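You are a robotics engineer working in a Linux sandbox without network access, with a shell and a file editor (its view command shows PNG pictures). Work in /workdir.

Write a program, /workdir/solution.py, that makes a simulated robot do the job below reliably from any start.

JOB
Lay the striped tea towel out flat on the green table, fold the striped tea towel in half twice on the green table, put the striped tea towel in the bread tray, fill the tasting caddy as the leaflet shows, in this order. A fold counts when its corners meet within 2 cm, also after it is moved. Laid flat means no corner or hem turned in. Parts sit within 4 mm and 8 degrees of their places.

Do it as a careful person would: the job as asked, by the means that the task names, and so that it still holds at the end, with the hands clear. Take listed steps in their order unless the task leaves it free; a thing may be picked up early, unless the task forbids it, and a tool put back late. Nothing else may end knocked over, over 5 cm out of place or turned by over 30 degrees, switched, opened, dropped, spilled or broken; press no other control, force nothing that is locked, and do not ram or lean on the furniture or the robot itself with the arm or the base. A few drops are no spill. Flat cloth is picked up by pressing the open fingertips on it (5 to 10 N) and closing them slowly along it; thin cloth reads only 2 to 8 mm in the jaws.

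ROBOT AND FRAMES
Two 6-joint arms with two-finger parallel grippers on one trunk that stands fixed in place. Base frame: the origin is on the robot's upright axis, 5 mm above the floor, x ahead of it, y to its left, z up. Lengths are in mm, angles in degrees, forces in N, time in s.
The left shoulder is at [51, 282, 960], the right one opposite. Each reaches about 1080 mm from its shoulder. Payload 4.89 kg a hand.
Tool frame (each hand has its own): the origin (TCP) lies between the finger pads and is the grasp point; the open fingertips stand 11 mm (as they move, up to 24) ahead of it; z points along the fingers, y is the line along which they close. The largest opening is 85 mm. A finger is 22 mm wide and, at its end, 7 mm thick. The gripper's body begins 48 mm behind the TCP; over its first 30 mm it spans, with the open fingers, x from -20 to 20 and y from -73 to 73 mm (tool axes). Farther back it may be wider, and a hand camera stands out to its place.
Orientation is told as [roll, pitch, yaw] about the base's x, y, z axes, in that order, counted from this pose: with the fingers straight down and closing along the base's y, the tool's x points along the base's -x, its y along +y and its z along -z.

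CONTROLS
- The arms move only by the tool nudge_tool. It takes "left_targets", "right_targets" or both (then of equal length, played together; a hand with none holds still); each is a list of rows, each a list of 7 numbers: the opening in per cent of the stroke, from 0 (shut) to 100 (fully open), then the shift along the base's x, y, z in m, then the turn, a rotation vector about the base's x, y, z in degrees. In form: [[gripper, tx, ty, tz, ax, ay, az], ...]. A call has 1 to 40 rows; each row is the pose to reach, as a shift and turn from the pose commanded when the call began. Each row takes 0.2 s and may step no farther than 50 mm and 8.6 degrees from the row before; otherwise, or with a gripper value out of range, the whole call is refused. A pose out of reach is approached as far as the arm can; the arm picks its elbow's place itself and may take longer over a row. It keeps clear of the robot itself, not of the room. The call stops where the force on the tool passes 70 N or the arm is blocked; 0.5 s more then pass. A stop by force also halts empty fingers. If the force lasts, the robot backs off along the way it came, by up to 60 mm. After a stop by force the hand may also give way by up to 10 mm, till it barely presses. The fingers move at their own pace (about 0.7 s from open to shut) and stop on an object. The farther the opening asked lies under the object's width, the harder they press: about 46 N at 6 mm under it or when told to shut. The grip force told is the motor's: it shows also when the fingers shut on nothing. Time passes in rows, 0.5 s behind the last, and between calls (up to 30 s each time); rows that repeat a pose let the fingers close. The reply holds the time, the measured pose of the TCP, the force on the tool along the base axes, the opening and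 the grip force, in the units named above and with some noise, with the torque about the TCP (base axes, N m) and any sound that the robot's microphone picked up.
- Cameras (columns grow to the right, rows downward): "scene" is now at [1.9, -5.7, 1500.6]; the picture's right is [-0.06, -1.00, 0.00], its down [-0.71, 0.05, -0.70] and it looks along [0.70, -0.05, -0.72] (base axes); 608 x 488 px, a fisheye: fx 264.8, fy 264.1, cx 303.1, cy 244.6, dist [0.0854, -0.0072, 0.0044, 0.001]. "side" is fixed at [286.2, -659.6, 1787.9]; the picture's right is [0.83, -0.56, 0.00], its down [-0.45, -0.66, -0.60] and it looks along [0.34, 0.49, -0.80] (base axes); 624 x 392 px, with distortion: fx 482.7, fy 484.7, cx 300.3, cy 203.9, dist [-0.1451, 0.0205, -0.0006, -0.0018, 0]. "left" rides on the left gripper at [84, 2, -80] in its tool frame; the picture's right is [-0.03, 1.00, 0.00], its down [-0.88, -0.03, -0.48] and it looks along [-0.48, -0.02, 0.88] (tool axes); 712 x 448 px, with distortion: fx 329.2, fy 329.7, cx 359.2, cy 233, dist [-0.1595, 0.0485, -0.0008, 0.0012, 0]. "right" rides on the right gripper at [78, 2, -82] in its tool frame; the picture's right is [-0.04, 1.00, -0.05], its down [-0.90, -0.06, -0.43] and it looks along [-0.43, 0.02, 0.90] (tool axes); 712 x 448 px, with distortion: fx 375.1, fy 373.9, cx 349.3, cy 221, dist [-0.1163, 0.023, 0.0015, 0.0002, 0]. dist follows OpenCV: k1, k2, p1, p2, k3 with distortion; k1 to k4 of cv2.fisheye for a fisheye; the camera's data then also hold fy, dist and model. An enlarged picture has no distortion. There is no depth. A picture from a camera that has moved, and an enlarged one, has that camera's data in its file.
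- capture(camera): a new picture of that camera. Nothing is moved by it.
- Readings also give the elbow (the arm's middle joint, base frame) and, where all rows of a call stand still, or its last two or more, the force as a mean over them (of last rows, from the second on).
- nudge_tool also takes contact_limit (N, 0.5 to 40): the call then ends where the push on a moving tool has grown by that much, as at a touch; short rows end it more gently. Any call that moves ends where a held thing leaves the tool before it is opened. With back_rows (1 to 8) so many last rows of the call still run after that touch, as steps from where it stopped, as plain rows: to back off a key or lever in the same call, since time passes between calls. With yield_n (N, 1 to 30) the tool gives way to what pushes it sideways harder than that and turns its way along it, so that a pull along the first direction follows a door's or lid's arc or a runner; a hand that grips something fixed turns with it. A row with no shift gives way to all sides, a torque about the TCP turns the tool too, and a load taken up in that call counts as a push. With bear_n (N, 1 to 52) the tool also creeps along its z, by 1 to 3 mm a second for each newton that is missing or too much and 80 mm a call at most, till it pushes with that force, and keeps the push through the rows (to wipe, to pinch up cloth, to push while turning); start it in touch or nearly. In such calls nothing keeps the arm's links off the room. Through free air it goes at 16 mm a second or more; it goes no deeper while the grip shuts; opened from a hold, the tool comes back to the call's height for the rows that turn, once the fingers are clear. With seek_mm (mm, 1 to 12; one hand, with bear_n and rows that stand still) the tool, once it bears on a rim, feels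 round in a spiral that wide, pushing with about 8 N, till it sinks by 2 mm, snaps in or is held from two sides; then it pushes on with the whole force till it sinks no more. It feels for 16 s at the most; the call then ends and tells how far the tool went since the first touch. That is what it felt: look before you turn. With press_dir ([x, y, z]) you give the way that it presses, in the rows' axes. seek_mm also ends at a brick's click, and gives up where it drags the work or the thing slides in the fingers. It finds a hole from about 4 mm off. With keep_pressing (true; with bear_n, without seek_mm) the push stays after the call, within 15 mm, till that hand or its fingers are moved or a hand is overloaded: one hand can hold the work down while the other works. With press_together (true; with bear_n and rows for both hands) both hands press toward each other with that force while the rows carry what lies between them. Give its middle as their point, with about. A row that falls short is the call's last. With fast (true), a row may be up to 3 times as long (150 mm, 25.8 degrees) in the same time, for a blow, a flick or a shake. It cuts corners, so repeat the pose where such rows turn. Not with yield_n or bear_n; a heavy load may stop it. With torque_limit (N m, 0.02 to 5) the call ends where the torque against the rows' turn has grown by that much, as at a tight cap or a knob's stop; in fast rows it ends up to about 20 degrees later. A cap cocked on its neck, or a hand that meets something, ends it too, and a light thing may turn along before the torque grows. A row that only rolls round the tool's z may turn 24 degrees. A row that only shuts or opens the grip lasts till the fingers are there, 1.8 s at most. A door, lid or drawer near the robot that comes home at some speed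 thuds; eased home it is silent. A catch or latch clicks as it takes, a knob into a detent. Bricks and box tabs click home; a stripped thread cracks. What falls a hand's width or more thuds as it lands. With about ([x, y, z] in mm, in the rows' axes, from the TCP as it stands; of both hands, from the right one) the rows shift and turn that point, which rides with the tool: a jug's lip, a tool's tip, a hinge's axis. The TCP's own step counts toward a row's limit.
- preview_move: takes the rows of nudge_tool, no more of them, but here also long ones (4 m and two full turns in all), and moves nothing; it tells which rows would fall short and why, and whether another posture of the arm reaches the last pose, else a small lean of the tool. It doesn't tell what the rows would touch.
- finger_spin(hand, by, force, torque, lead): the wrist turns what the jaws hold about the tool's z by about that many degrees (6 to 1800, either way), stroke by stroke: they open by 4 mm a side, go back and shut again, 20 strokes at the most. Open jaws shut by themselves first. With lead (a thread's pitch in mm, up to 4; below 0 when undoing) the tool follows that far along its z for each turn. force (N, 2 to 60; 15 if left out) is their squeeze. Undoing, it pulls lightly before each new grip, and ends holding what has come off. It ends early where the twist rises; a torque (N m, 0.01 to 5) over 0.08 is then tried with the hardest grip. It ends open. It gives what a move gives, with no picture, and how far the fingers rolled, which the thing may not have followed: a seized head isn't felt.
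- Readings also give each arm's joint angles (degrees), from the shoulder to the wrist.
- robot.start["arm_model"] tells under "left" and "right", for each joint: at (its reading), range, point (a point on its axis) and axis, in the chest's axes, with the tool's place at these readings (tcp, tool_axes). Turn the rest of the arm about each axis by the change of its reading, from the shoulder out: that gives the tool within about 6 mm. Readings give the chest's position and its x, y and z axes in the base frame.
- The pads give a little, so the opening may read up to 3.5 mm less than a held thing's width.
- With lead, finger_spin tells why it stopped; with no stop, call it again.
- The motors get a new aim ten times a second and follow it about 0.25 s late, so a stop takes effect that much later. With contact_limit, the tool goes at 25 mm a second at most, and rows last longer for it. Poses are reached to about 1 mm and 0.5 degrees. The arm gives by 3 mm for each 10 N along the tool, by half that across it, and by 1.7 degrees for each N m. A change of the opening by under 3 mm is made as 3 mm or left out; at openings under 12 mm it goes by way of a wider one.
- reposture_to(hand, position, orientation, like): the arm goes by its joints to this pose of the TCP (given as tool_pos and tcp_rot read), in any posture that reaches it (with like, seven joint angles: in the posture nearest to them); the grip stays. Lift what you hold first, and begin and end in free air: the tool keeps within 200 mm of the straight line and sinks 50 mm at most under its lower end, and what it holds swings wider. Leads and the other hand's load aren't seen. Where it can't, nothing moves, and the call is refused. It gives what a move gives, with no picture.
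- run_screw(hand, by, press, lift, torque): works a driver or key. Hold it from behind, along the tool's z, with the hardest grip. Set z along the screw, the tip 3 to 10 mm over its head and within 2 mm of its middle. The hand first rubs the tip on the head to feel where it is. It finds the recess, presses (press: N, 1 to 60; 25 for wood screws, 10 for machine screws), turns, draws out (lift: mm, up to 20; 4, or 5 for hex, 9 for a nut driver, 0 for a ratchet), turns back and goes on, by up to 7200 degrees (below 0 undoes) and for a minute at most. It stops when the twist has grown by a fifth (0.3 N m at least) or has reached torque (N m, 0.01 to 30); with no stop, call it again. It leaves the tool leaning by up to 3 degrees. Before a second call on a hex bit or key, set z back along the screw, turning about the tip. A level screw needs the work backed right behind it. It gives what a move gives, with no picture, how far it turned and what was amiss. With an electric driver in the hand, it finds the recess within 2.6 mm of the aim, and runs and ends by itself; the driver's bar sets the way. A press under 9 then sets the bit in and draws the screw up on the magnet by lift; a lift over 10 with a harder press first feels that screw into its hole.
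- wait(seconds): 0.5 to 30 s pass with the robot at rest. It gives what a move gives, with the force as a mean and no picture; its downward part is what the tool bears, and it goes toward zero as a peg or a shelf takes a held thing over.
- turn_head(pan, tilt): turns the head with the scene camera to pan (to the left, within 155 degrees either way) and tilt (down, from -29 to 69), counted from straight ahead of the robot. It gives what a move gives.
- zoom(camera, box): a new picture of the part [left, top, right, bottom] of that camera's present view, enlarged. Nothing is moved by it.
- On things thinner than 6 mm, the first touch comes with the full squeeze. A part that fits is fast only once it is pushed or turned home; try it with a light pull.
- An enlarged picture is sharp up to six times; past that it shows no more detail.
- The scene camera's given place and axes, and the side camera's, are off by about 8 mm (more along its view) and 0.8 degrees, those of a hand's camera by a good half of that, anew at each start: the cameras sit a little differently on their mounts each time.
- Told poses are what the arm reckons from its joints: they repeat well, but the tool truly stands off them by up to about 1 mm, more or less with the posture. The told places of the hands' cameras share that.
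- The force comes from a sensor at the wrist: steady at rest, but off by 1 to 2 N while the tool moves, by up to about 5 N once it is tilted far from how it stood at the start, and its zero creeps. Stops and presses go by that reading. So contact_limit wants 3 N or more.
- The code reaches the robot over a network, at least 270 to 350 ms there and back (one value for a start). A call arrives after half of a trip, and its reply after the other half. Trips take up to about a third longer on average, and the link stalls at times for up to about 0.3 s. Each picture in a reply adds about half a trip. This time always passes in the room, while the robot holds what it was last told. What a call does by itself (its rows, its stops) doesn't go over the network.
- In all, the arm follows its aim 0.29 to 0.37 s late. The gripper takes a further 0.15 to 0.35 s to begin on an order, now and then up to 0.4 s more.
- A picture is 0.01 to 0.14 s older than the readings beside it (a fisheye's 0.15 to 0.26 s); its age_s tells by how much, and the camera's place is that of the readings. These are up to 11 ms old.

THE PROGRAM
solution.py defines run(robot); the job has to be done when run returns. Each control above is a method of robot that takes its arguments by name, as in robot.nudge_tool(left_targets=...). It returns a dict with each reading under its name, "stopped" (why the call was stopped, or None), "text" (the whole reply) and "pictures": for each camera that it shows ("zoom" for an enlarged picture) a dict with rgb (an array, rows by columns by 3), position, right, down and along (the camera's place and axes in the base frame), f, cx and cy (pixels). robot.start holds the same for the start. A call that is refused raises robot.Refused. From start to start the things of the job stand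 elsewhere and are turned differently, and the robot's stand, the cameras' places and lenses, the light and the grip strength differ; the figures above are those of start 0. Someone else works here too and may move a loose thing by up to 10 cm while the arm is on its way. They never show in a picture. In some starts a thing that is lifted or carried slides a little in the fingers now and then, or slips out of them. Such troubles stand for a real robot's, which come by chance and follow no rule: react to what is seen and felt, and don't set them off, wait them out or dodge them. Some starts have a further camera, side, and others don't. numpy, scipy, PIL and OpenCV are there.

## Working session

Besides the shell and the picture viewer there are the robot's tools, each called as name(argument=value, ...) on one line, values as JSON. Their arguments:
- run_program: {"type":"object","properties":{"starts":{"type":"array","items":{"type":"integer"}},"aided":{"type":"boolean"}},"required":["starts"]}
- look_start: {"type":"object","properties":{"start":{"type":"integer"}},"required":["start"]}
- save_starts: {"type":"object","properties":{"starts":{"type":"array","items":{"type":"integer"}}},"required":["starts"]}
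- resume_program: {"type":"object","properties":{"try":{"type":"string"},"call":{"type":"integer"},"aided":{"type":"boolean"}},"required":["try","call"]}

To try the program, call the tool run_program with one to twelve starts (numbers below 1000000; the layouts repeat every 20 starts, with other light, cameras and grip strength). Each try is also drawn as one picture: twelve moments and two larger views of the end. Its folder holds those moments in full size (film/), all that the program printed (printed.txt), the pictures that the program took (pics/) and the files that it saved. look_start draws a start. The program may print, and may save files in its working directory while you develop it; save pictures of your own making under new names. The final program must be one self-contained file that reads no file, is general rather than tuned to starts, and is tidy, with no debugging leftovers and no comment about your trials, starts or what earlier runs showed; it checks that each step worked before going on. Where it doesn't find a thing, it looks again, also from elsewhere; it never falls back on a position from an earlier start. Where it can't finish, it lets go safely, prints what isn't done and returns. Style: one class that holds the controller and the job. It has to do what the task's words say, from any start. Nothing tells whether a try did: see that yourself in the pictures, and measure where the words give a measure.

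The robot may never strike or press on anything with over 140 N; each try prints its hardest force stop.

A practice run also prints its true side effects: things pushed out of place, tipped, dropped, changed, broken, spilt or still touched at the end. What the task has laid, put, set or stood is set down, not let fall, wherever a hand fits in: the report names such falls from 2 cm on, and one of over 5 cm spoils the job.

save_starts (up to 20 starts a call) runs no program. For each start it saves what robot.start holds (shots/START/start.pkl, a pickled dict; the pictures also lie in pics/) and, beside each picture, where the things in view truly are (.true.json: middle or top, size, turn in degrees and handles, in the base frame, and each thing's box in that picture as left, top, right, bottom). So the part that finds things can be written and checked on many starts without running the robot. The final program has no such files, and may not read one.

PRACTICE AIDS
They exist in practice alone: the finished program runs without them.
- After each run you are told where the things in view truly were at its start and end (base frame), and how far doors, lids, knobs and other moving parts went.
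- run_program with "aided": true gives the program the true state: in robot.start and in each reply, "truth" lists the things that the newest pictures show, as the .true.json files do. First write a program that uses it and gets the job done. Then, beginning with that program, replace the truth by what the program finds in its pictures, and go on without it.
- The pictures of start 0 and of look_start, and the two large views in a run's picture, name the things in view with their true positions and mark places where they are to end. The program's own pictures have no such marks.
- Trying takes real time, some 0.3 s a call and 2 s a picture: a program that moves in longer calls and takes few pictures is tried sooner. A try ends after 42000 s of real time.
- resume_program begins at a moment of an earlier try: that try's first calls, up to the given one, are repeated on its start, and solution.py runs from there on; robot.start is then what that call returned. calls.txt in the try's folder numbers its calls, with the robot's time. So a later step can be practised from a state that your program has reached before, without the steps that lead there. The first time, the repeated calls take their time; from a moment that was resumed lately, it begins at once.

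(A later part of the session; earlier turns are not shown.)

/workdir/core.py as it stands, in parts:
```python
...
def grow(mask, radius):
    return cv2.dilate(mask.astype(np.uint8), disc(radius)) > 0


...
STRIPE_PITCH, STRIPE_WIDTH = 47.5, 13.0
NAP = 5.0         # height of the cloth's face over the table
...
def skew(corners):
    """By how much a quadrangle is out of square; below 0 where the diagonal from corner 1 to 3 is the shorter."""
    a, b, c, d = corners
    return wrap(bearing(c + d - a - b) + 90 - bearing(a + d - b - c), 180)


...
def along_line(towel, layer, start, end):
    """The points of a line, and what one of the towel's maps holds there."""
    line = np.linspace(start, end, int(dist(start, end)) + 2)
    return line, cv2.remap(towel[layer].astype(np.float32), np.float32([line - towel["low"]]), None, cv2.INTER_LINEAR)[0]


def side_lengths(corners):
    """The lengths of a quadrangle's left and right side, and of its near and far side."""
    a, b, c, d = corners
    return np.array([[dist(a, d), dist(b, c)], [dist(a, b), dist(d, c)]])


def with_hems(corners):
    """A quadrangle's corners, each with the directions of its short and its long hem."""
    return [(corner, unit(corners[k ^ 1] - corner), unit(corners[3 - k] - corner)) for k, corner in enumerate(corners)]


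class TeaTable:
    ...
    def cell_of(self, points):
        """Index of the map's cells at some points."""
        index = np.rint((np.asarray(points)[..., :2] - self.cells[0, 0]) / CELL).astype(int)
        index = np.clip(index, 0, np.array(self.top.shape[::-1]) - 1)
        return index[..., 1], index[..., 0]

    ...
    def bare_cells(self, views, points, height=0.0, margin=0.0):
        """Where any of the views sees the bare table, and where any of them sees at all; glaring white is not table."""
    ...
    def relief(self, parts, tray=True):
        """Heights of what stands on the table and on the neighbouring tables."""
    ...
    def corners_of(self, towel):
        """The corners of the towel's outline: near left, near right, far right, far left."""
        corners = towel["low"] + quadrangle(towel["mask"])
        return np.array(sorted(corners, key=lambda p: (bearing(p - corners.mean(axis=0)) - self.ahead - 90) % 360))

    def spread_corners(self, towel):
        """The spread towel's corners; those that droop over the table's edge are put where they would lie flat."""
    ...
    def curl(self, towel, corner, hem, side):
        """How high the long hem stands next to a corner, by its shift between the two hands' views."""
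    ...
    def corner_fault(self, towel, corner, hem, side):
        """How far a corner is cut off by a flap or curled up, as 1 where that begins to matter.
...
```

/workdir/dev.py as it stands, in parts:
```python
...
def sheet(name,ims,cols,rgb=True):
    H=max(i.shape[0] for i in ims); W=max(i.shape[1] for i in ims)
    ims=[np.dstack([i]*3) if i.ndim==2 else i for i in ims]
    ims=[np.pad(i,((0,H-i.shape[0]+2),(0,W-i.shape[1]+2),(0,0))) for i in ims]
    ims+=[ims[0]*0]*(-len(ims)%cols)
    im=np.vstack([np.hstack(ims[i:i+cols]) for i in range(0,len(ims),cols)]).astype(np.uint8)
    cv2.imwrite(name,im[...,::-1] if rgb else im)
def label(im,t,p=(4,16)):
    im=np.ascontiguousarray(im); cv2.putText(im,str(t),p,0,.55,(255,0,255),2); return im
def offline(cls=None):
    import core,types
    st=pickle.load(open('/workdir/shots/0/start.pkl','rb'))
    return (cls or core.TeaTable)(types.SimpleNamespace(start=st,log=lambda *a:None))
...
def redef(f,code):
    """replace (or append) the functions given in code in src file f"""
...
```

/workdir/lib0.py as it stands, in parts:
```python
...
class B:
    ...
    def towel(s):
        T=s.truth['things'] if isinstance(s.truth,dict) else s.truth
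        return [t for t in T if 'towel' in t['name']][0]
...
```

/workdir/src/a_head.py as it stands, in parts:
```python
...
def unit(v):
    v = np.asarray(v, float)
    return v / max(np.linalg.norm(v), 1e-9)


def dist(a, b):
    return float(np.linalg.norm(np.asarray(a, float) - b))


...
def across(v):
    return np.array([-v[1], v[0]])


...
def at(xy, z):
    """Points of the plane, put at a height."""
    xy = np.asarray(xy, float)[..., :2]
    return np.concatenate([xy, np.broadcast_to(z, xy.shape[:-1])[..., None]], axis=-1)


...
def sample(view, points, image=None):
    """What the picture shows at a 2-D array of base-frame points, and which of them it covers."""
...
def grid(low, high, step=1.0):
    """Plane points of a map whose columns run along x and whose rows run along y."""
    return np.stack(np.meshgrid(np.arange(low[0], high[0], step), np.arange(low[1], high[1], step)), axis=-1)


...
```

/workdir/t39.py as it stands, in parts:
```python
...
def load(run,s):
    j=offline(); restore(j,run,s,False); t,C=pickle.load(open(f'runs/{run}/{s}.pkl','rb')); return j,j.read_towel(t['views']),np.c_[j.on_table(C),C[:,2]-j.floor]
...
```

```bash
cd /workdir && cat > t92.py <<'EOF'
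from dj import *
def margins(towel,left,right,rows=(8,45)):
    along=unit(right-left); n=int(dist(left,right))
    strip=np.float32(left-towel["low"]+grid((rows[0],-25),(rows[1],n+25))@[across(along),along])
    mask,red=(cv2.remap(towel[k].astype(np.float32),strip,None,cv2.INTER_LINEAR).mean(axis=1) for k in("mask","red"))
    a,b=50-mask[:50].sum(),len(mask)-50+mask[-50:].sum()
    x=np.arange(len(red))+.5; lab,m=ndimage.label(red>.3); c=np.array([ (x*red)[lab==k].sum()/red[lab==k].sum() for k in range(1,m+1) if red[lab==k].sum()>5])
    return a,b,c
out=[]
for f in sorted(glob.glob('ds/*.pkl')):
    d=pickle.load(open(f,'rb')); j=offline(); j.__dict__.update(d['j']); T=d['T']
    if 'C' in d:
        C=d['C'][1]; u=unit((C[2]+C[3]-C[0]-C[1])[:2]); L=(C[1]-C[0])[:2]@u; R=(C[2]-C[3])[:2]@u
        P=d['C'][2]-d['C'][2][0] if len(T)>2 else None
    else: P=d['P']; L=-P[1,0]; R=P[2,0]-P[3,0]-5
    try:
        c0=j.spread_corners(T[0]); c1=j.corners_of(T[1])
        res=[]
        for t,c in((T[0],j.corners_of(T[0])),(T[1],c1)):
            a,b,s=margins(t,*c[:2]); redleft=s[0]-a<b-s[-1]; inner=s[1:] if redleft else s[:-1]
            p=(inner[-1]-inner[0])/(len(inner)-1); e=(1.137,.863) if redleft else (.863,1.137)
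            res.append((inner[0]-a-e[0]*p,b-inner[-1]-e[1]*p,p,len(s)))
        print(f[3:-4].ljust(20),d['ids'][0],f"L{L:+3.0f} R{R:+3.0f} skew {skew(c0):+.1f} dl {np.diff(side_lengths(c0)[0])[0]:+3.0f} flat",np.round(res[0],1),'f1',np.round(res[1],1),f"skew1 {skew(c1):+.1f}",P is not None and (P[:,0].round().astype(int).tolist(),round(np.linalg.norm(P[:,None]-P,axis=-1).max())))
        out.append((f,d['ids'][0],L,R,skew(c0),np.diff(side_lengths(c0)[0])[0],*res[0],*res[1],skew(c1)))
    except Exception as e: print(f,repr(e))
pickle.dump(out,open('t92.pkl','wb'))
EOF
python3 t92.py
```

```text
058_start61_see21    3 L -8 R -7 skew +0.4 dl  +3 flat [ 1.2  1.5 47.7  6. ] f1 [ 6.7 10.5 45.9  6. ] skew1 -0.5 ([0, 9, 9, 4], 16)
058_start62_see18    1 L -0 R +0 skew +0.7 dl  -7 flat [-3.8  1.2 49.1  6. ] f1 [ 1.6  4.7 48.3  6. ] skew1 +0.1 ([0, 0, -9, -12], 19)
058_start63_see31    0 L +3 R +6 skew +0.3 dl  +7 flat [ 0.1 -5.3 49.4  6. ] f1 [ 7.6 -0.4 49.1  6. ] skew1 +0.5 ([0, -3, -4, -13], 16)
058_start64_see24    0 L +7 R -9 skew +0.8 dl  +0 flat [ -5.8 -18.9  49.4   6. ] f1 [ 7.4 -3.2 48.4  6. ] skew1 -0.4 ([0, -2, -22, -23], 27)
058_start65_see32    1 L -1 R -1 skew +0.7 dl  -3 flat [-2.3  3.2 47.9  6. ] f1 [-0.4  4.3 48.3  6. ] skew1 +0.6 ([0, -1, -11, -12], 18)
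058_start66_see10    3 L-10 R +1 skew +0.2 dl +11 flat [ 1.4 -1.9 49.3  6. ] f1 [ 2.4 -0.1 48.7  6. ] skew1 +0.6 ([0, 10, 11, 7], 13)
058_start67_see39    3 L -6 R-12 skew +1.9 dl +16 flat [ 3.9 -0.8 47.2  6. ] f1 [ 3.1 10.2 47.2  6. ] skew1 -0.9 False
058_start67_see61    2 L +1 R -9 skew +0.9 dl  +7 flat [-3.5  2.1 48.1  6. ] f1 [-0.8 11.3 47.8  6. ] skew1 -1.2 ([0, -5, -17, -17], 33)
058_start68_see34    2 L +6 R-11 skew +0.7 dl +10 flat [-3.7  2.8 47.3  6. ] f1 [ 5.8 11.3 46.7  6. ] skew1 +0.1 False
058_start68_see63    2 L +6 R +2 skew -0.6 dl  -5 flat [-2.9  1.4 47.6  6. ] f1 [ 6.8  0.  48.2  6. ] skew1 -0.3 ([0, -2, -1, -11], 14)
058_start70_see12    0 L +3 R -0 skew -0.2 dl  +7 flat [ 0.7 -8.8 49.2  6. ] f1 [ 5.4 -1.1 49.1  6. ] skew1 -0.1 ([0, -3, -12, -16], 21)
059_start71_see15    3 L -1 R +1 skew +0.6 dl  +0 flat [-0.6 -3.9 49.8  6. ] f1 [ 2.4  1.  48.3  6. ] skew1 -0.5 ([0, 2, 8, 2], 9)
059_start72_see20    3 L +1 R-10 skew +0.8 dl  +7 flat [-1.  -2.5 49.   6. ] f1 [ 1.9  2.2 47.9  6. ] skew1 -0.2 ([0, 0, -5, -5], 16)
059_start73_see15    1 L -3 R -7 skew -0.7 dl  -1 flat [-3.   3.1 49.4  6. ] f1 [ 0.1  5.  49.6  6. ] skew1 -0.5 False
059_start73_see35    3 L +1 R +1 skew -0.0 dl +11 flat [ 4.1 -0.6 47.8  6. ] f1 [ 6.3  2.  48.1  6. ] skew1 +0.6 False
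059_start73_see50    1 L +2 R -4 skew -0.1 dl  +2 flat [-1.9  1.7 49.1  6. ] f1 [-1.4  4.6 49.5  6. ] skew1 +0.3 ([0, -1, 3, 2], 8)
059_start74_see09    0 L -6 R-12 skew +2.1 dl +15 flat [ 2.6 -9.1 48.8  6. ] f1 [ 2.2 10.8 47.9  6. ] skew1 +0.4 False
059_start74_see42    2 L +1 R +8 skew +0.7 dl -16 flat [ 0.7  5.  46.4  6. ] f1 [-0.2  2.2 49.3  6. ] skew1 +2.3 False
059_start74_see56    3 L -4 R -9 skew -1.2 dl  -6 flat [ 1.8 -0.4 49.3  6. ] f1 [ 0.6  3.3 49.8  6. ] skew1 +0.1 ([0, 5, 4, 7], 17)
059_start75_see14    1 L -2 R -5 skew -0.5 dl  -3 flat [-3.2  2.2 49.4  6. ] f1 [-2.5  6.4 49.4  6. ] skew1 +0.1 ([0, 2, -2, -2], 12)
059_start76_see15    1 L -2 R +4 skew -0.0 dl -10 flat [-3.3  2.3 48.8  6. ] f1 [ 0.2  3.8 48.7  6. ] skew1 -0.5 ([0, 1, 7, 1], 10)
059_start77_see17    3 L -6 R -3 skew -0.3 dl  -0 flat [ 0.6 -2.1 49.   6. ] f1 [ 2.4 -0.1 49.2  6. ] skew1 -0.6 ([0, 5, 6, 1], 12)
059_start78_see21    1 L -7 R -3 skew +0.4 dl  -7 flat [-2.   2.  49.4  6. ] f1 [-2.1  2.5 49.6  6. ] skew1 +0.4 ([0, 7, 11, 12], 17)
059_start79_see14    2 L +6 R +1 skew +0.5 dl  -2 flat [-1.1  1.4 47.5  6. ] f1 [ 5.8  5.3 47.1  6. ] skew1 +0.4 False
059_start79_see31    0 L +8 R -3 skew -0.4 dl  +0 flat [ 1.  -8.6 49.   6. ] f1 [ 6.   1.1 47.9  6. ] skew1 -0.7 ([0, -6, -1, -5], 23)
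059_start80_see09    3 L +0 R -7 skew +0.3 dl  +7 flat [ 3.4 -1.2 48.5  6. ] f1 [ 5.6  1.6 48.5  6. ] skew1 -0.5 ([0, 1, 7, 9], 12)
059_start87_see10    3 L -1 R -3 skew +0.7 dl  +0 flat [ 0.2 -3.7 49.4  6. ] f1 [ 1.7 -0.9 49.4  6. ] skew1 -0.2 ([0, 1, -1, -2], 17)
059_start89_see13    2 L +7 R +0 skew +0.7 dl -17 flat [-5.8  0.3 48.7  6. ] f1 [ 6.4  2.5 47.9  6. ] skew1 -0.2 ([0, -6, -1, -9], 15)
066_start100         3 L -1 R-14 skew -0.9 dl  +3 flat [ 3.6 -0.8 48.1  6. ] f1 [ 4.   3.6 48.3  6. ] skew1 -0.7 ([0, 1, -12, -3], 17)
066_start102         3 L -1 R -7 skew -0.8 dl  -3 flat [ 2.7  1.5 47.4  6. ] f1 [ 4.6 10.4 47.   6. ] skew1 -0.3 ([0, 1, -3, -1], 12)
066_start91          0 L +4 R -2 skew -0.7 dl  +0 flat [  1.4 -10.6  49.2   6. ] f1 [ 6.9 -1.9 49.   6. ] skew1 -0.1 ([0, -4, 0, -4], 12)
066_start93          1 L -7 R -9 skew -0.2 dl  -2 flat [ 2.6  4.1 48.   6. ] f1 [-4.1 11.2 48.8  6. ] skew1 +3.0 ([0, 7, 3, 6], 18)
066_start95          0 L -0 R +7 skew +0.8 dl  +2 flat [ 2.3 -0.4 47.4  6. ] f1 [ 5.7 -1.5 49.   6. ] skew1 -1.2 ([0, 0, 1, -10], 15)
066_start96          2 L+17 R -3 skew +0.1 dl  -2 flat [ 1.3  4.7 47.8  6. ] f1 [ 0.9 10.3 48.1  6. ] skew1 -0.3 ([0, -17, -13, -15], 18)
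066_start97          1 L -3 R -4 skew +0.1 dl  +0 flat [ 2.6  5.  46.7  6. ] f1 [44.6  5.5 47.9  5. ] skew1 +2.1 ([0, 3, 0, -1], 15)
066_start98          0 L +4 R +4 skew +0.1 dl  +7 flat [-0.3 -5.1 48.5  6. ] f1 [ 6.  -1.2 48.3  6. ] skew1 -1.0 ([0, -4, 2, -7], 19)
073_start103_see20   0 L +2 R +0 skew -0.0 dl  -2 flat [-0.6 -6.5 49.1  6. ] f1 [ 5.7 -0.9 48.4  6. ] skew1 -0.4 ([0, -2, 0, -8], 19)
073_start104_see13   3 L -3 R -6 skew -0.0 dl  -0 flat [-2.9 -0.  49.2  6. ] f1 [ 2.6  5.9 47.8  6. ] skew1 -0.1 ([0, 4, 3, 2], 9)
073_start105_see28   1 L-10 R-11 skew -0.7 dl  -9 flat [-4.4  0.8 50.2  6. ] f1 [ 0.3 13.6 48.4  6. ] skew1 -0.4 ([0, 9, 0, 6], 10)
073_start106_see12   1 L -5 R-10 skew -0.4 dl  -6 flat [-3.7  3.4 49.2  6. ] f1 [-1.2 10.3 48.7  6. ] skew1 -0.6 ([0, 6, -4, 1], 11)
073_start107_see12   0 L +4 R +4 skew -0.6 dl  -0 flat [  0.6 -14.1  49.7   6. ] f1 [ 6.5 -2.3 49.   6. ] skew1 -0.1 ([0, -4, -2, -12], 21)
073_start108_see15   3 L -2 R +4 skew +0.1 dl  +2 flat [ 1.6  0.1 48.3  6. ] f1 [ 1.7  0.1 49.3  6. ] skew1 -0.1 ([0, 3, 1, -8], 12)
073_start109_see12   3 L -2 R -3 skew +0.8 dl  +5 flat [ 1.5 -1.  48.9  6. ] f1 [ 6.2  3.7 48.   6. ] skew1 +0.6 ([0, 1, 5, 3], 6)
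073_start110_see17   3 L +0 R -3 skew +0.6 dl  +5 flat [ 0.5 -2.4 49.4  6. ] f1 [ 3.8 -0.2 49.2  6. ] skew1 +0.1 ([0, -1, -1, -3], 13)
073_start111_see18   3 L -7 R -3 skew +0.1 dl  +0 flat [ 0.8 -5.5 49.6  6. ] f1 [ 3.4  1.4 48.6  6. ] skew1 +0.7 ([0, 6, -2, -1], 9)
073_start112_see13   3 L -7 R -5 skew -0.0 dl  +7 flat [-1.1 -0.5 49.4  6. ] f1 [ 0.5  2.6 49.3  6. ] skew1 -0.1 ([0, 9, 12, 9], 15)
073_start58_see67    0 L +3 R -6 skew +0.5 dl  +2 flat [  2.9 -14.1  48.    6. ] f1 [ 4.1 -2.2 47.7  6. ] skew1 +1.9 ([0, -3, -11, -9], 34)
073_start99_see24    0 L +5 R +4 skew +0.2 dl  +0 flat [-2.4 -3.9 49.3  6. ] f1 [ 4.9 -1.7 49.5  6. ] skew1 -0.4 ([0, -4, -3, -14], 18)
085_start137         0 L+10 R+15 skew +0.2 dl  -0 flat [  1.5 -20.4  49.2   6. ] f1 [11.5 -6.9 49.   6. ] skew1 -0.5 ([0, -10, 6, -14], 23)
085_start142         3 L +2 R -0 skew +0.5 dl  -5 flat [-0.   0.5 48.8  6. ] f1 [ 1.7  0.4 49.1  6. ] skew1 +0.2 ([0, -2, 3, -1], 10)
085_start144         2 L+11 R -2 skew +0.4 dl  +0 flat [-5.7  5.  47.2  6. ] f1 [ 2.1  4.7 48.2  6. ] skew1 -1.1 ([0, -11, -6, -9], 17)
```

```bash
cd /workdir && cat > t93.py <<'EOF'
from dj import *
rows=[];ims={k:[] for k in range(4)}
def stand(j,towel,corner,hem,side,n):
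    strip = grid((-30, 0), (30, n)) @ [-hem, side] + corner
    free = (j.top & ~grow(j.relief(j.parts) > 0, 1))[j.cell_of(strip)]
    reaches, valid = [], True
    for view in towel["views"]:
        bare, covered = j.bare_cells([view], strip, NAP)
        reaches.append(np.argmin(free & covered & ~bare, axis=1))
        valid = valid & (reaches[-1] > 5) & bare[np.arange(len(bare)), reaches[-1]]
    return np.where(valid,reaches[0]-reaches[1],np.nan),np.where(valid,reaches[1]-30,np.nan)
for f in sorted(glob.glob('ds/*.pkl')):
    d=pickle.load(open(f,'rb')); j=offline(); j.__dict__.update(d['j']); T=d['T']
    P=d['P'] if 'P' in d else d['C'][2]-d['C'][2][0] if len(T)>2 else None
    H=with_hems(j.corners_of(T[0])); m=-1 if P is None else round(np.linalg.norm(P[:,None]-P,axis=-1).max())
    z=(d['C'][0][[1,2,3,0],2]-j.floor).round().astype(int).tolist() if 'C' in d else None
    S=[stand(j,T[0],*H[k],200) for k in (1,2)]
    rows.append((d['ids'][0],f[3:-4],m,None if P is None else int(P[3,2]),[round(j.curl(T[0],*h)) for h in H],z,S))
    c=(H[1][0]+H[2][0])/2; G=c+grid((-230,-30),(230,40))@[H[1][2],across(H[1][2])]
    ims[d['ids'][0]].append(label(np.hstack([sample(v,at(G,j.floor+NAP))[0] for v in T[0]['views']]).astype(np.uint8),f'{f[7:-4]} {m}',(160,14)))
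import warnings; warnings.simplefilter('ignore')
for r in sorted(rows,key=lambda r:r[:2]): print(*r[:6],'mean par',[np.nanmean(s[0][a:b]).round(1).item() for s in r[6] for a,b in((0,40),(40,120),(120,200))])
pickle.dump(rows,open('t93.pkl','wb'))
sheet('v/a.png',ims[0]+[ims[0][0]*0]+ims[3],2)
EOF
python3 t93.py
```

```text
0 058_start63_see31 16 7 [10, 4, 11, 11] [2, 1, 2, 4] mean par [2.2, 5.4, 2.1, 7.8, 5.5, nan]
0 058_start64_see24 27 13 [14, 10, 8, 11] [10, 12, 4, 0] mean par [10.0, 9.7, nan, 6.2, 8.0, 2.6]
0 058_start70_see12 21 13 [7, 10, 5, 6] [1, 2, 8, 1] mean par [7.9, nan, 4.4, 4.1, 3.7, nan]
0 059_start74_see09 -1 None [6, 10, 4, 4] [1, 3, 4, 1] mean par [7.4, 7.7, nan, 3.1, nan, 0.8]
0 059_start79_see31 23 22 [6, 8, 14, 5] [3, 5, 20, 1] mean par [5.7, 8.2, 4.0, 8.0, 4.5, 4.0]
0 066_start91 12 11 [0, 0, 3, 0] None mean par [nan, 2.5, 3.5, 2.4, 1.5, 1.8]
0 066_start95 15 8 [8, 0, 0, 0] None mean par [nan, 3.2, 1.5, nan, 1.1, -1.1]
0 066_start98 19 17 [12, 9, 5, 0] None mean par [8.8, 8.4, 3.6, 4.5, 4.6, 4.6]
0 073_start103_see20 19 17 [9, 8, 16, 5] [4, 4, 19, 1] mean par [5.8, nan, 1.9, 9.2, 3.8, nan]
0 073_start107_see12 21 17 [4, 11, 18, 2] [4, 10, 17, 2] mean par [9.9, nan, 2.5, 17.7, nan, 3.2]
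0 073_start58_see67 34 33 [5, 11, 16, 3] [5, 15, 23, 1] mean par [10.0, nan, 2.9, 7.0, 0.7, nan]
0 073_start99_see24 18 11 [9, 4, 13, 7] [8, 1, 16, 3] mean par [0.9, 3.4, nan, 10.3, nan, 0.4]
0 085_start137 23 16 [0, 0, 6, 4] None mean par [nan, 7.0, 2.8, 4.9, 2.9, 3.0]
1 058_start62_see18 19 14 [7, 7, 5, 6] [5, 2, 14, 2] mean par [6.0, nan, 0.9, 4.8, 3.0, 1.7]
1 058_start65_see32 18 -2 [3, 5, 5, 4] [14, 1, 1, 1] mean par [4.1, 4.2, 1.2, 2.7, 0.4, nan]
1 059_start73_see15 -1 None [2, 4, 2, 7] [1, 1, 1, 10] mean par [2.3, 1.5, -0.2, -0.1, 0.4, nan]
1 059_start73_see50 8 7 [2, 5, 4, 9] [3, 1, 1, 11] mean par [3.4, 0.9, 0.2, 1.7, 2.1, nan]
1 059_start75_see14 12 12 [6, 6, 4, 5] [1, 2, 1, 1] mean par [4.4, nan, 1.2, 2.8, 0.8, nan]
1 059_start76_see15 10 7 [2, 9, 5, 8] [0, 0, 0, 0] mean par [7.1, nan, 3.6, 5.0, 6.4, nan]
1 059_start78_see21 17 12 [4, 6, 4, 5] [1, 1, 16, 1] mean par [5.7, nan, 0.4, 2.7, -0.5, nan]
1 066_start93 18 14 [0, 0, 3, 0] None mean par [nan, 4.5, 4.0, 2.7, 3.2, 5.0]
1 066_start97 15 13 [0, 0, 7, 4] None mean par [nan, 3.5, 1.7, 4.0, 6.2, 5.2]
1 073_start105_see28 10 6 [6, 0, 5, 8] [6, 2, 4, 2] mean par [7.0, nan, 0.9, 4.7, 3.1, nan]
1 073_start106_see12 11 7 [7, 6, 9, 4] [1, 1, 1, 1] mean par [3.6, 2.0, 1.2, 5.9, 2.6, nan]
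2 058_start67_see61 33 11 [10, 5, 6, 6] [13, -3, 1, 1] mean par [3.0, 2.6, 2.3, 4.2, 1.5, 2.7]
2 058_start68_see34 -1 None [13, 9, 7, 8] [15, 1, 5, 3] mean par [4.8, 2.0, 4.6, 4.4, 4.6, nan]
2 058_start68_see63 14 5 [18, 12, 8, 7] [22, 1, 4, 2] mean par [10.2, nan, 5.3, 5.9, 7.7, nan]
2 059_start74_see42 -1 None [11, 6, 2, 3] [14, 4, 1, 1] mean par [4.0, 3.2, nan, 1.7, nan, 6.0]
2 059_start79_see14 -1 None [12, 8, 8, 13] [19, 1, 3, 17] mean par [6.0, 3.6, 2.0, 5.9, 9.5, 2.0]
2 059_start89_see13 15 12 [15, 0, 11, 12] [12, 1, 7, 20] mean par [5.0, nan, 6.5, 7.5, 5.5, nan]
2 066_start96 18 6 [0, 0, 0, 0] None mean par [nan, 6.4, 7.9, nan, 2.8, 11.3]
2 085_start144 17 11 [0, 0, 7, 4] None mean par [nan, 6.9, 2.3, 5.6, 5.5, 3.6]
3 058_start61_see21 16 13 [10, 0, 3, 19] [8, 2, 2, 18] mean par [nan, nan, 5.2, 2.5, nan, nan]
3 058_start66_see10 13 8 [7, 9, 3, 4] [5, 1, 1, 2] mean par [8.2, 6.5, 2.9, -0.2, nan, 2.8]
3 058_start67_see39 -1 None [8, 11, 3, 11] [7, -1, 1, 1] mean par [9.8, 5.9, 1.1, 0.1, 3.6, nan]
3 059_start71_see15 9 5 [5, 5, 6, 5] [-2, -19, 1, 1] mean par [3.8, 2.0, nan, 3.0, nan, 1.1]
3 059_start72_see20 16 15 [9, 13, 12, 11] [4, 1, 14, 1] mean par [11.4, 6.2, nan, 8.7, 3.3, 5.0]
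3 059_start73_see35 -1 None [4, 5, 2, 4] [1, 12, 7, 1] mean par [3.1, 0.9, 0.6, -1.1, -2.3, nan]
3 059_start74_see56 17 15 [7, 7, 2, 4] [1, 1, 5, 1] mean par [5.4, 3.3, nan, -0.8, nan, 1.5]
3 059_start77_see17 12 9 [3, 6, 5, 8] [-5, -14, 6, 1] mean par [4.8, 2.1, 3.0, 3.5, 4.6, 2.7]
3 059_start80_see09 12 8 [5, 0, 2, 4] [4, 1, 2, 1] mean par [17.0, nan, 6.9, 1.5, 2.9, nan]
3 059_start87_see10 17 17 [7, 9, 8, 4] [1, -14, 10, 1] mean par [8.3, 2.1, nan, 3.5, nan, 2.4]
3 066_start100 17 13 [1, 0, 0, 0] None mean par [nan, 2.2, 4.3, 0.0, -0.9, 2.9]
3 066_start102 12 11 [11, 17, 0, 0] None mean par [15.9, 7.6, 4.9, nan, 3.5, 6.1]
3 073_start104_see13 9 7 [5, 3, 0, 5] [3, -24, 1, 1] mean par [2.3, 0.7, nan, -0.7, nan, 1.4]
3 073_start108_see15 12 6 [6, 7, 7, 4] [1, 1, 2, 1] mean par [5.5, 2.8, 2.0, 3.6, nan, 0.8]
3 073_start109_see12 6 3 [4, 7, 4, 5] [1, 1, 1, 1] mean par [5.8, nan, 5.0, 2.2, 3.9, nan]
3 073_start110_see17 13 11 [11, 10, 3, 5] [5, 0, 1, 0] mean par [8.5, 4.5, nan, 0.9, 3.6, 2.0]
3 073_start111_see18 9 5 [9, 7, 7, 9] [-12, -19, 1, 3] mean par [5.6, nan, 4.4, 3.6, 1.6, 2.8]
3 073_start112_see13 15 10 [9, 4, 3, 5] [11, 1, 10, 1] mean par [2.6, nan, -0.5, 1.7, -1.0, nan]
3 085_start142 10 8 [12, 0, 0, 0] None mean par [nan, 1.1, 1.8, nan, 0.2, 3.2]
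```

View /workdir/v/a.png

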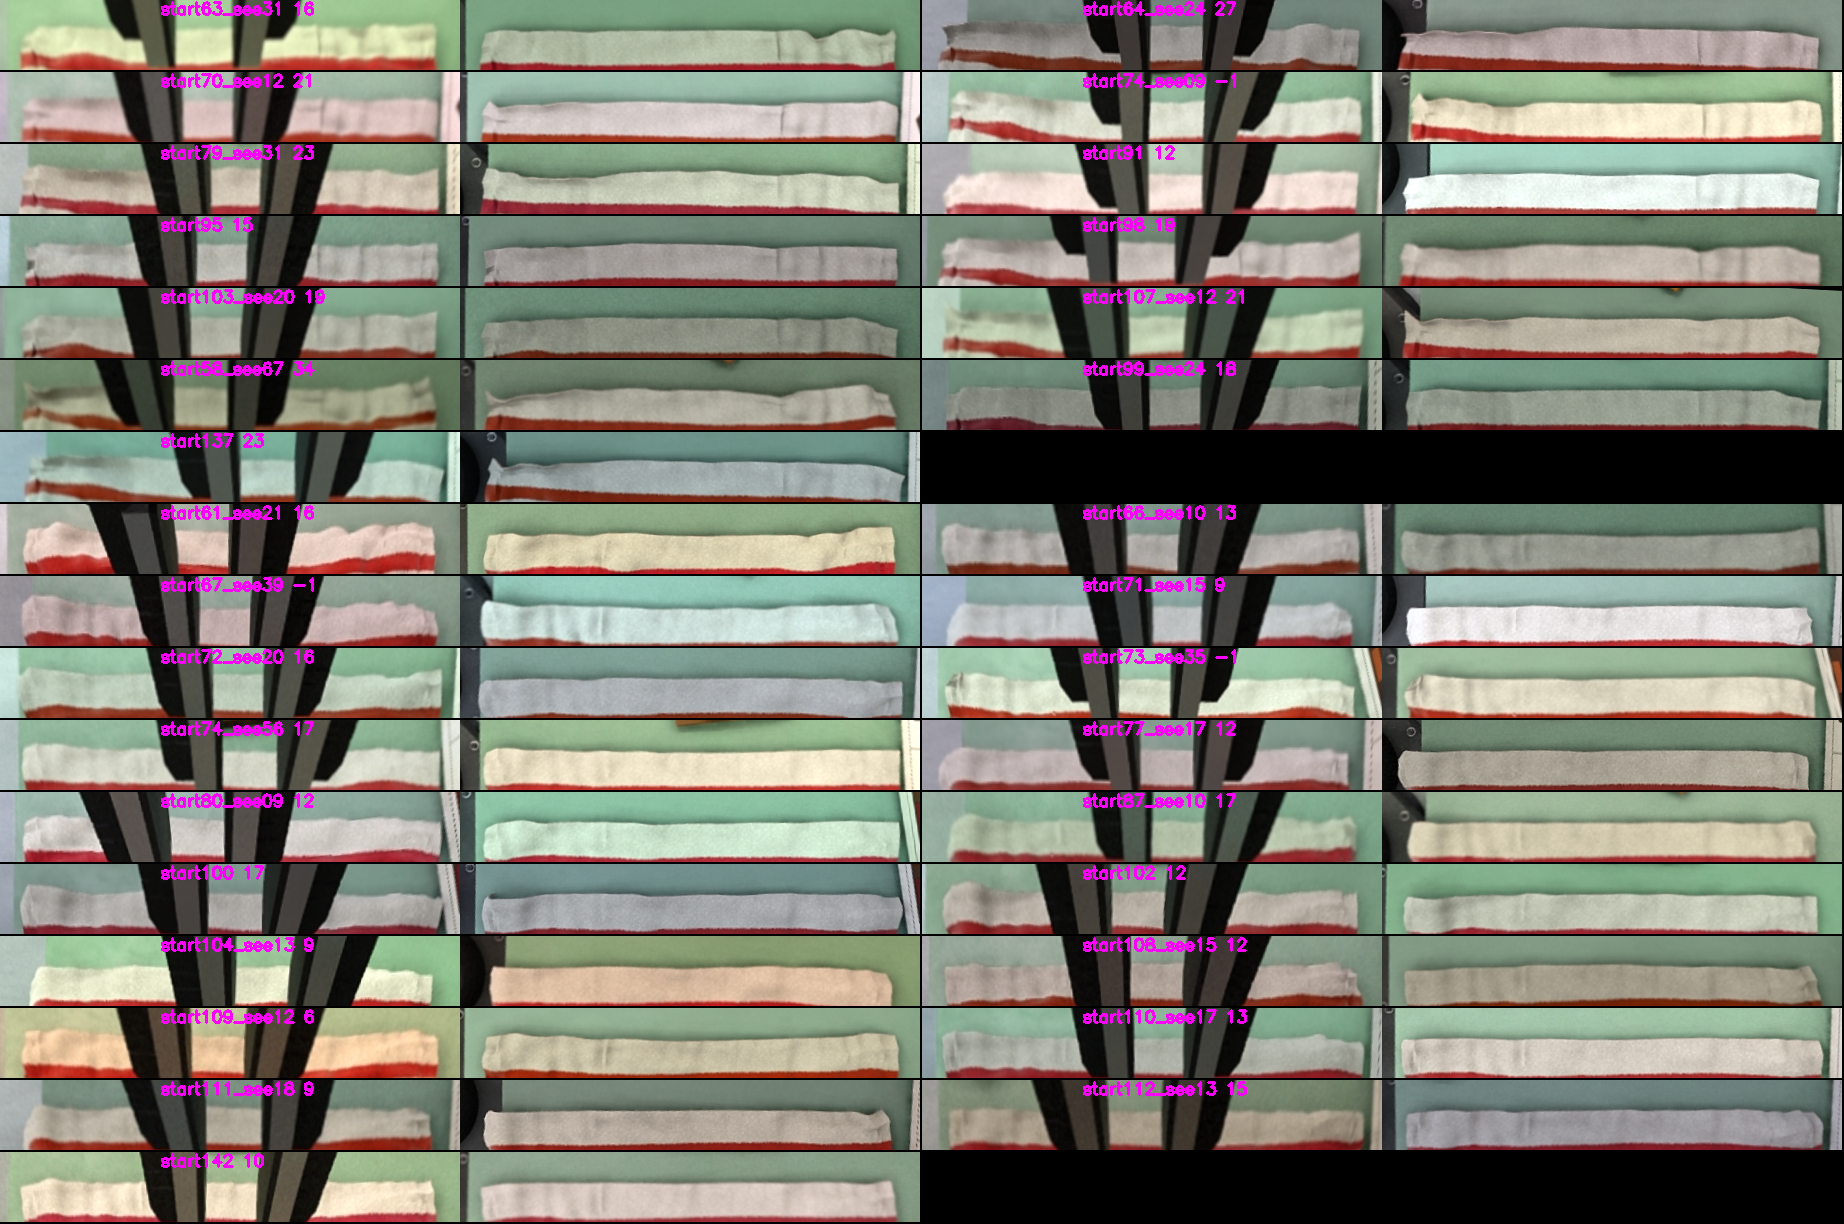

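```bash
cd /workdir && cat > t94.py <<'EOF'
from dj import *
def hem_loss(towel, corner, hem, side):
    margins=[]
    for way in range(8,200,4):
        start=corner+way*side-15*hem
        cloth,red=(along_line(towel,layer,start,start+90*hem)[1] for layer in ("mask","red"))
        margins.append(np.average(np.arange(37,len(red)),weights=red[37:]+1e-3)-np.argmax(cloth>.5))
    return np.median(margins[20:])-np.median(margins[:10])
rows=[]
for f in sorted(glob.glob('ds/*.pkl')):
    d=pickle.load(open(f,'rb')); j=offline(); j.__dict__.update(d['j']); T=d['T']
    P=d['P'] if 'P' in d else d['C'][2]-d['C'][2][0] if len(T)>2 else None
    H=with_hems(j.corners_of(T[0])); m=-1 if P is None else round(np.linalg.norm(P[:,None]-P,axis=-1).max())
    rows.append((d['ids'][0],f[3:-4].ljust(20),m,[round(j.curl(T[0],*h)) for h in H],'fault',round(max(j.corner_fault(T[0],*h) for h in H),2),'loss',[round(hem_loss(T[0],*h)) for h in H]))
for r in sorted(rows,key=lambda r:r[:2]): print(*r)
EOF
python3 t94.py
```

```text
0 058_start63_see31    16 [10, 4, 11, 11] fault 0.96 loss [3, 4, 3, 2]
0 058_start64_see24    27 [14, 10, 8, 11] fault 0.78 loss [6, 5, 3, 3]
0 058_start70_see12    21 [7, 10, 5, 6] fault 0.6 loss [2, 8, 0, -1]
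0 059_start74_see09    -1 [6, 10, 4, 4] fault 0.54 loss [-1, -8, 1, -3]
0 059_start79_see31    23 [6, 8, 14, 5] fault 1.22 loss [1, 1, 1, 1]
0 066_start91          12 [0, 0, 3, 0] fault 1.14 loss [1, 3, 1, 0]
0 066_start95          15 [8, 0, 0, 0] fault 0.43 loss [1, 1, 1, 0]
0 066_start98          19 [12, 9, 5, 0] fault 0.76 loss [0, 0, 2, -2]
0 073_start103_see20   19 [9, 8, 16, 5] fault 1.35 loss [3, 4, 4, 1]
0 073_start107_see12   21 [4, 11, 18, 2] fault 1.58 loss [1, 7, 3, -2]
0 073_start58_see67    34 [5, 11, 16, 3] fault 1.39 loss [8, 4, -3, 1]
0 073_start99_see24    18 [9, 4, 13, 7] fault 1.13 loss [3, 3, 7, 0]
0 085_start137         23 [0, 0, 6, 4] fault 1.08 loss [-2, 4, 1, 1]
1 058_start62_see18    19 [7, 7, 5, 6] fault 0.98 loss [1, 0, -1, 1]
1 058_start65_see32    18 [3, 5, 5, 4] fault 0.63 loss [2, 1, 3, 4]
1 059_start73_see15    -1 [2, 4, 2, 7] fault 0.74 loss [1, -1, 0, -1]
1 059_start73_see50    8 [2, 5, 4, 9] fault 0.99 loss [1, 1, 0, 1]
1 059_start75_see14    12 [6, 6, 4, 5] fault 0.62 loss [3, 1, 1, 3]
1 059_start76_see15    10 [2, 9, 5, 8] fault 0.47 loss [4, 1, 3, 3]
1 059_start78_see21    17 [4, 6, 4, 5] fault 0.6 loss [3, 1, 2, 2]
1 066_start93          18 [0, 0, 3, 0] fault 0.63 loss [-1, -2, 0, 0]
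1 066_start97          15 [0, 0, 7, 4] fault 0.9 loss [-3, 0, -1, -1]
1 073_start105_see28   10 [6, 0, 5, 8] fault 0.43 loss [2, 0, 1, 1]
1 073_start106_see12   11 [7, 6, 9, 4] fault 0.78 loss [4, -2, 1, 1]
2 058_start67_see61    33 [10, 5, 6, 6] fault 0.93 loss [4, 1, 1, 5]
2 058_start68_see34    -1 [13, 9, 7, 8] fault 0.7 loss [0, 0, 0, 1]
2 058_start68_see63    14 [18, 12, 8, 7] fault 0.97 loss [3, 1, 0, 2]
2 059_start74_see42    -1 [11, 6, 2, 3] fault 0.99 loss [2, 1, 3, -6]
2 059_start79_see14    -1 [12, 8, 8, 13] fault 0.7 loss [-3, 2, 3, -3]
2 059_start89_see13    15 [15, 0, 11, 12] fault 0.96 loss [4, 3, 2, 6]
2 066_start96          18 [0, 0, 0, 0] fault 0.74 loss [-2, -4, -2, -2]
2 085_start144         17 [0, 0, 7, 4] fault 0.98 loss [-2, -4, -1, 1]
3 058_start61_see21    16 [10, 0, 3, 19] fault 1.03 loss [2, 1, -7, 1]
3 058_start66_see10    13 [7, 9, 3, 4] fault 0.66 loss [1, 1, -1, -1]
3 058_start67_see39    -1 [8, 11, 3, 11] fault 1.14 loss [0, 4, 1, -1]
3 059_start71_see15    9 [5, 5, 6, 5] fault 0.64 loss [2, 1, 2, 0]
3 059_start72_see20    16 [9, 13, 12, 11] fault 1.04 loss [1, 3, 3, 3]
3 059_start73_see35    -1 [4, 5, 2, 4] fault 0.85 loss [-1, 1, 1, -1]
3 059_start74_see56    17 [7, 7, 2, 4] fault 0.57 loss [1, 0, 1, 1]
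3 059_start77_see17    12 [3, 6, 5, 8] fault 0.68 loss [2, 1, 2, 2]
3 059_start80_see09    12 [5, 0, 2, 4] fault 0.81 loss [0, 2, 1, 1]
3 059_start87_see10    17 [7, 9, 8, 4] fault 0.68 loss [3, 3, 2, 0]
3 066_start100         17 [1, 0, 0, 0] fault 0.29 loss [0, 2, 0, 0]
3 066_start102         12 [11, 17, 0, 0] fault 0.93 loss [-1, 0, -1, 0]
3 073_start104_see13   9 [5, 3, 0, 5] fault 0.9 loss [4, 2, 1, 0]
3 073_start108_see15   12 [6, 7, 7, 4] fault 0.61 loss [1, 2, 3, 0]
3 073_start109_see12   6 [4, 7, 4, 5] fault 0.58 loss [1, 0, 0, -3]
3 073_start110_see17   13 [11, 10, 3, 5] fault 0.57 loss [1, 3, 2, 0]
3 073_start111_see18   9 [9, 7, 7, 9] fault 0.61 loss [0, 3, 4, 0]
3 073_start112_see13   15 [9, 4, 3, 5] fault 0.68 loss [2, 0, 2, 0]
3 085_start142         10 [12, 0, 0, 0] fault 0.91 loss [2, 0, 0, -2]
```

```bash
cd /workdir && python3 - <<'EOF'
from dev import *
redef('d_towel','''def borders(towel, left, right):
    """How much farther the cloth reaches at a short hem's left and right end than its six stripes account for."""
    along = unit(right - left)
    cloth, red = (np.mean([along_line(towel, layer, left - 25 * along + inward, right + 25 * along + inward)[1]
                           for inward in np.outer(range(8, 45, 3), across(along))], axis=0) for layer in ("mask", "red"))
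    labels, count = ndimage.label(ndimage.binary_opening(red > 0.3, iterations=2))
    if count != 6:
        return np.zeros(2)
    stripes = np.ravel(ndimage.center_of_mass(red, labels, range(1, 7))) + 0.5
    first, last = 50 - cloth[:50].sum(), len(cloth) - 50 + cloth[-50:].sum()
    red_left = stripes[0] - first < last - stripes[-1]
    inner = stripes[1:] if red_left else stripes[:-1]
    middle = inner.mean() - (STRIPE_WIDTH if red_left else -STRIPE_WIDTH) / 2
    return np.array([middle - first, last - middle]) - 3 * np.diff(inner).mean()
''')
EOF
cat > t95.py <<'EOF'
from dj import *
rows=[]
for f in sorted(glob.glob('ds/*.pkl')):
    d=pickle.load(open(f,'rb')); j=offline(); j.__dict__.update(d['j']); T=d['T']
    P=d['P'] if 'P' in d else d['C'][2]-d['C'][2][0] if len(T)>2 else None
    c=j.corners_of(T[0]); m=-1 if P is None else round(np.linalg.norm(P[:,None]-P,axis=-1).max())
    rows.append((d['ids'][0],f[3:-4].ljust(20),m,'near',borders(T[0],*c[:2]).round(1),'far',borders(T[0],*c[2:])[::-1].round(1),'f1',borders(T[1],*j.corners_of(T[1])[:2]).round(1)))
for r in sorted(rows,key=lambda r:r[:2]): print(*r)
EOF
python3 t95.py
```

```text
0 058_start63_see31    16 near [ 0.7 -6. ] far [-0. -7.] f1 [ 7.5 -0.4]
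0 058_start64_see24    27 near [ -6.  -19.2] far [-0.8 -3.5] f1 [ 7.7 -3.2]
0 058_start70_see12    21 near [-0.3 -7.7] far [ 1.3 -2.6] f1 [ 5.4 -1.1]
0 059_start74_see09    -1 near [ 2.8 -9.1] far [ 2.  -2.1] f1 [ 2.  10.4]
0 059_start79_see31    23 near [ 0.9 -8.2] far [ 1.6 -4.2] f1 [6.2 0.9]
0 066_start91          12 near [  1.8 -10.8] far [ 1.1 -2.1] f1 [ 7.3 -2.1]
0 066_start95          15 near [ 2.9 -1. ] far [ 1.8 -2.6] f1 [ 6.8 -2.4]
0 066_start98          19 near [ 0.5 -6.3] far [ 2.5 -4.4] f1 [ 7.5 -2.7]
0 073_start103_see20   19 near [-0.1 -7. ] far [ 0.8 -4.8] f1 [ 6.6 -1.8]
0 073_start107_see12   21 near [  1.  -14.4] far [ 3.2 -4.5] f1 [ 6.9 -3.1]
0 073_start58_see67    34 near [  3.4 -14.7] far [ 7.  -6.5] f1 [ 5.2 -3.3]
0 073_start99_see24    18 near [-3.  -3.4] far [ 0.5 -6.4] f1 [ 5.5 -2.2]
0 085_start137         23 near [  2.2 -21.3] far [-2.6 -0.4] f1 [11.9 -7.4]
1 058_start62_see18    19 near [-4.8  1.8] far [-3.1  0.3] f1 [1.1 5. ]
1 058_start65_see32    18 near [-3.2  4.1] far [-3.2 -0.6] f1 [-0.9  4.8]
1 059_start73_see15    -1 near [-3.   3.5] far [-1.   0.6] f1 [-0.8  5.9]
1 059_start73_see50    8 near [-1.7  1.7] far [-3.2  2.3] f1 [-2.  5.]
1 059_start75_see14    12 near [-3.5  2. ] far [-2.   2.7] f1 [-2.8  7. ]
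1 059_start76_see15    10 near [-4.   2.6] far [-2.1 -2.5] f1 [-0.4  4.3]
1 059_start78_see21    17 near [-2.1  2.1] far [-1.7  0.2] f1 [-2.5  2.9]
1 066_start93          18 near [0.9 5.9] far [-1.3  2.8] f1 [-4.6 11.1]
1 066_start97          15 near [0.5 6.6] far [0.5 3.6] f1 [0.1 7.3]
1 073_start105_see28   10 near [-4.3  0.9] far [-3.8 -0.5] f1 [ 0.3 13.5]
1 073_start106_see12   11 near [-4.3  3.6] far [-1.6 -0.4] f1 [-1.8 10.7]
2 058_start67_see61    33 near [-3.8  2.2] far [-6.3  2.5] f1 [-0.2 11.1]
2 058_start68_see34    -1 near [-4.3  3.5] far [-3.5  0.5] f1 [ 5.6 11.6]
2 058_start68_see63    14 near [-2.2  0.9] far [-3.4 -3.2] f1 [6.7 0.2]
2 059_start74_see42    -1 near [2.1 3.7] far [-3.1  5.9] f1 [-0.3  2.5]
2 059_start79_see14    -1 near [-2.4  2.7] far [-15.   -3.9] f1 [5.2 5.6]
2 059_start89_see13    15 near [-5.6 -0. ] far [-6.5 -1.5] f1 [6.9 1.6]
2 066_start96          18 near [-0.1  5.7] far [0.9 5.4] f1 [-0.8 11.9]
2 085_start144         17 near [-6.7  5.8] far [-0.7 -0.9] f1 [1.1 5.6]
3 058_start61_see21    16 near [2.1 0.6] far [ 0.  -3.1] f1 [ 6.6 10.1]
3 058_start66_see10    13 near [ 2.1 -2.2] far [ 4.2 -1. ] f1 [ 2.7 -0.6]
3 058_start67_see39    -1 near [ 4.8 -1.6] far [ 3.3 -2.3] f1 [4.6 8.8]
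3 059_start71_see15    9 near [-0.7 -4.7] far [ 2.6 -3.5] f1 [2.8 0.3]
3 059_start72_see20    16 near [-0.8 -2.8] far [-1.  -4.8] f1 [2.4 1.9]
3 059_start73_see35    -1 near [ 4.8 -1.8] far [ 1.5 -2.6] f1 [5.9 1.8]
3 059_start74_see56    17 near [ 2.5 -0.9] far [ 2.3 -0.7] f1 [1.4 3.1]
3 059_start77_see17    12 near [ 1.2 -3. ] far [ 0.3 -3.6] f1 [ 2.9 -0.5]
3 059_start80_see09    12 near [ 4.2 -1.9] far [-1.2 -3. ] f1 [6.1 0.9]
3 059_start87_see10    17 near [ 0.4 -5. ] far [ 1.2 -4.3] f1 [ 2.2 -1.4]
3 066_start100         17 near [ 4.7 -1.8] far [ 2.5 -1.7] f1 [4.9 3.5]
3 066_start102         12 near [3.3 0.5] far [2.8 0.5] f1 [ 5.  10.2]
3 073_start104_see13   9 near [-3.5  0.4] far [2.4 1. ] f1 [1.7 6.8]
3 073_start108_see15   12 near [ 1.9 -0.3] far [ 2.9 -5.3] f1 [ 1.7 -0.2]
3 073_start109_see12   6 near [ 2.5 -2. ] far [ 1.2 -2.6] f1 [6.6 3. ]
3 073_start110_see17   13 near [ 1.2 -3. ] far [ 1.7 -2.7] f1 [ 4.  -0.7]
3 073_start111_see18   9 near [ 0.5 -6. ] far [ 2.1 -6.6] f1 [3.1 1.6]
3 073_start112_see13   15 near [-1.1 -0.4] far [ 3.4 -3.3] f1 [1.3 1.7]
3 085_start142         10 near [ 0.8 -0.4] far [ 2.7 -1.1] f1 [ 2.4 -0.3]
```

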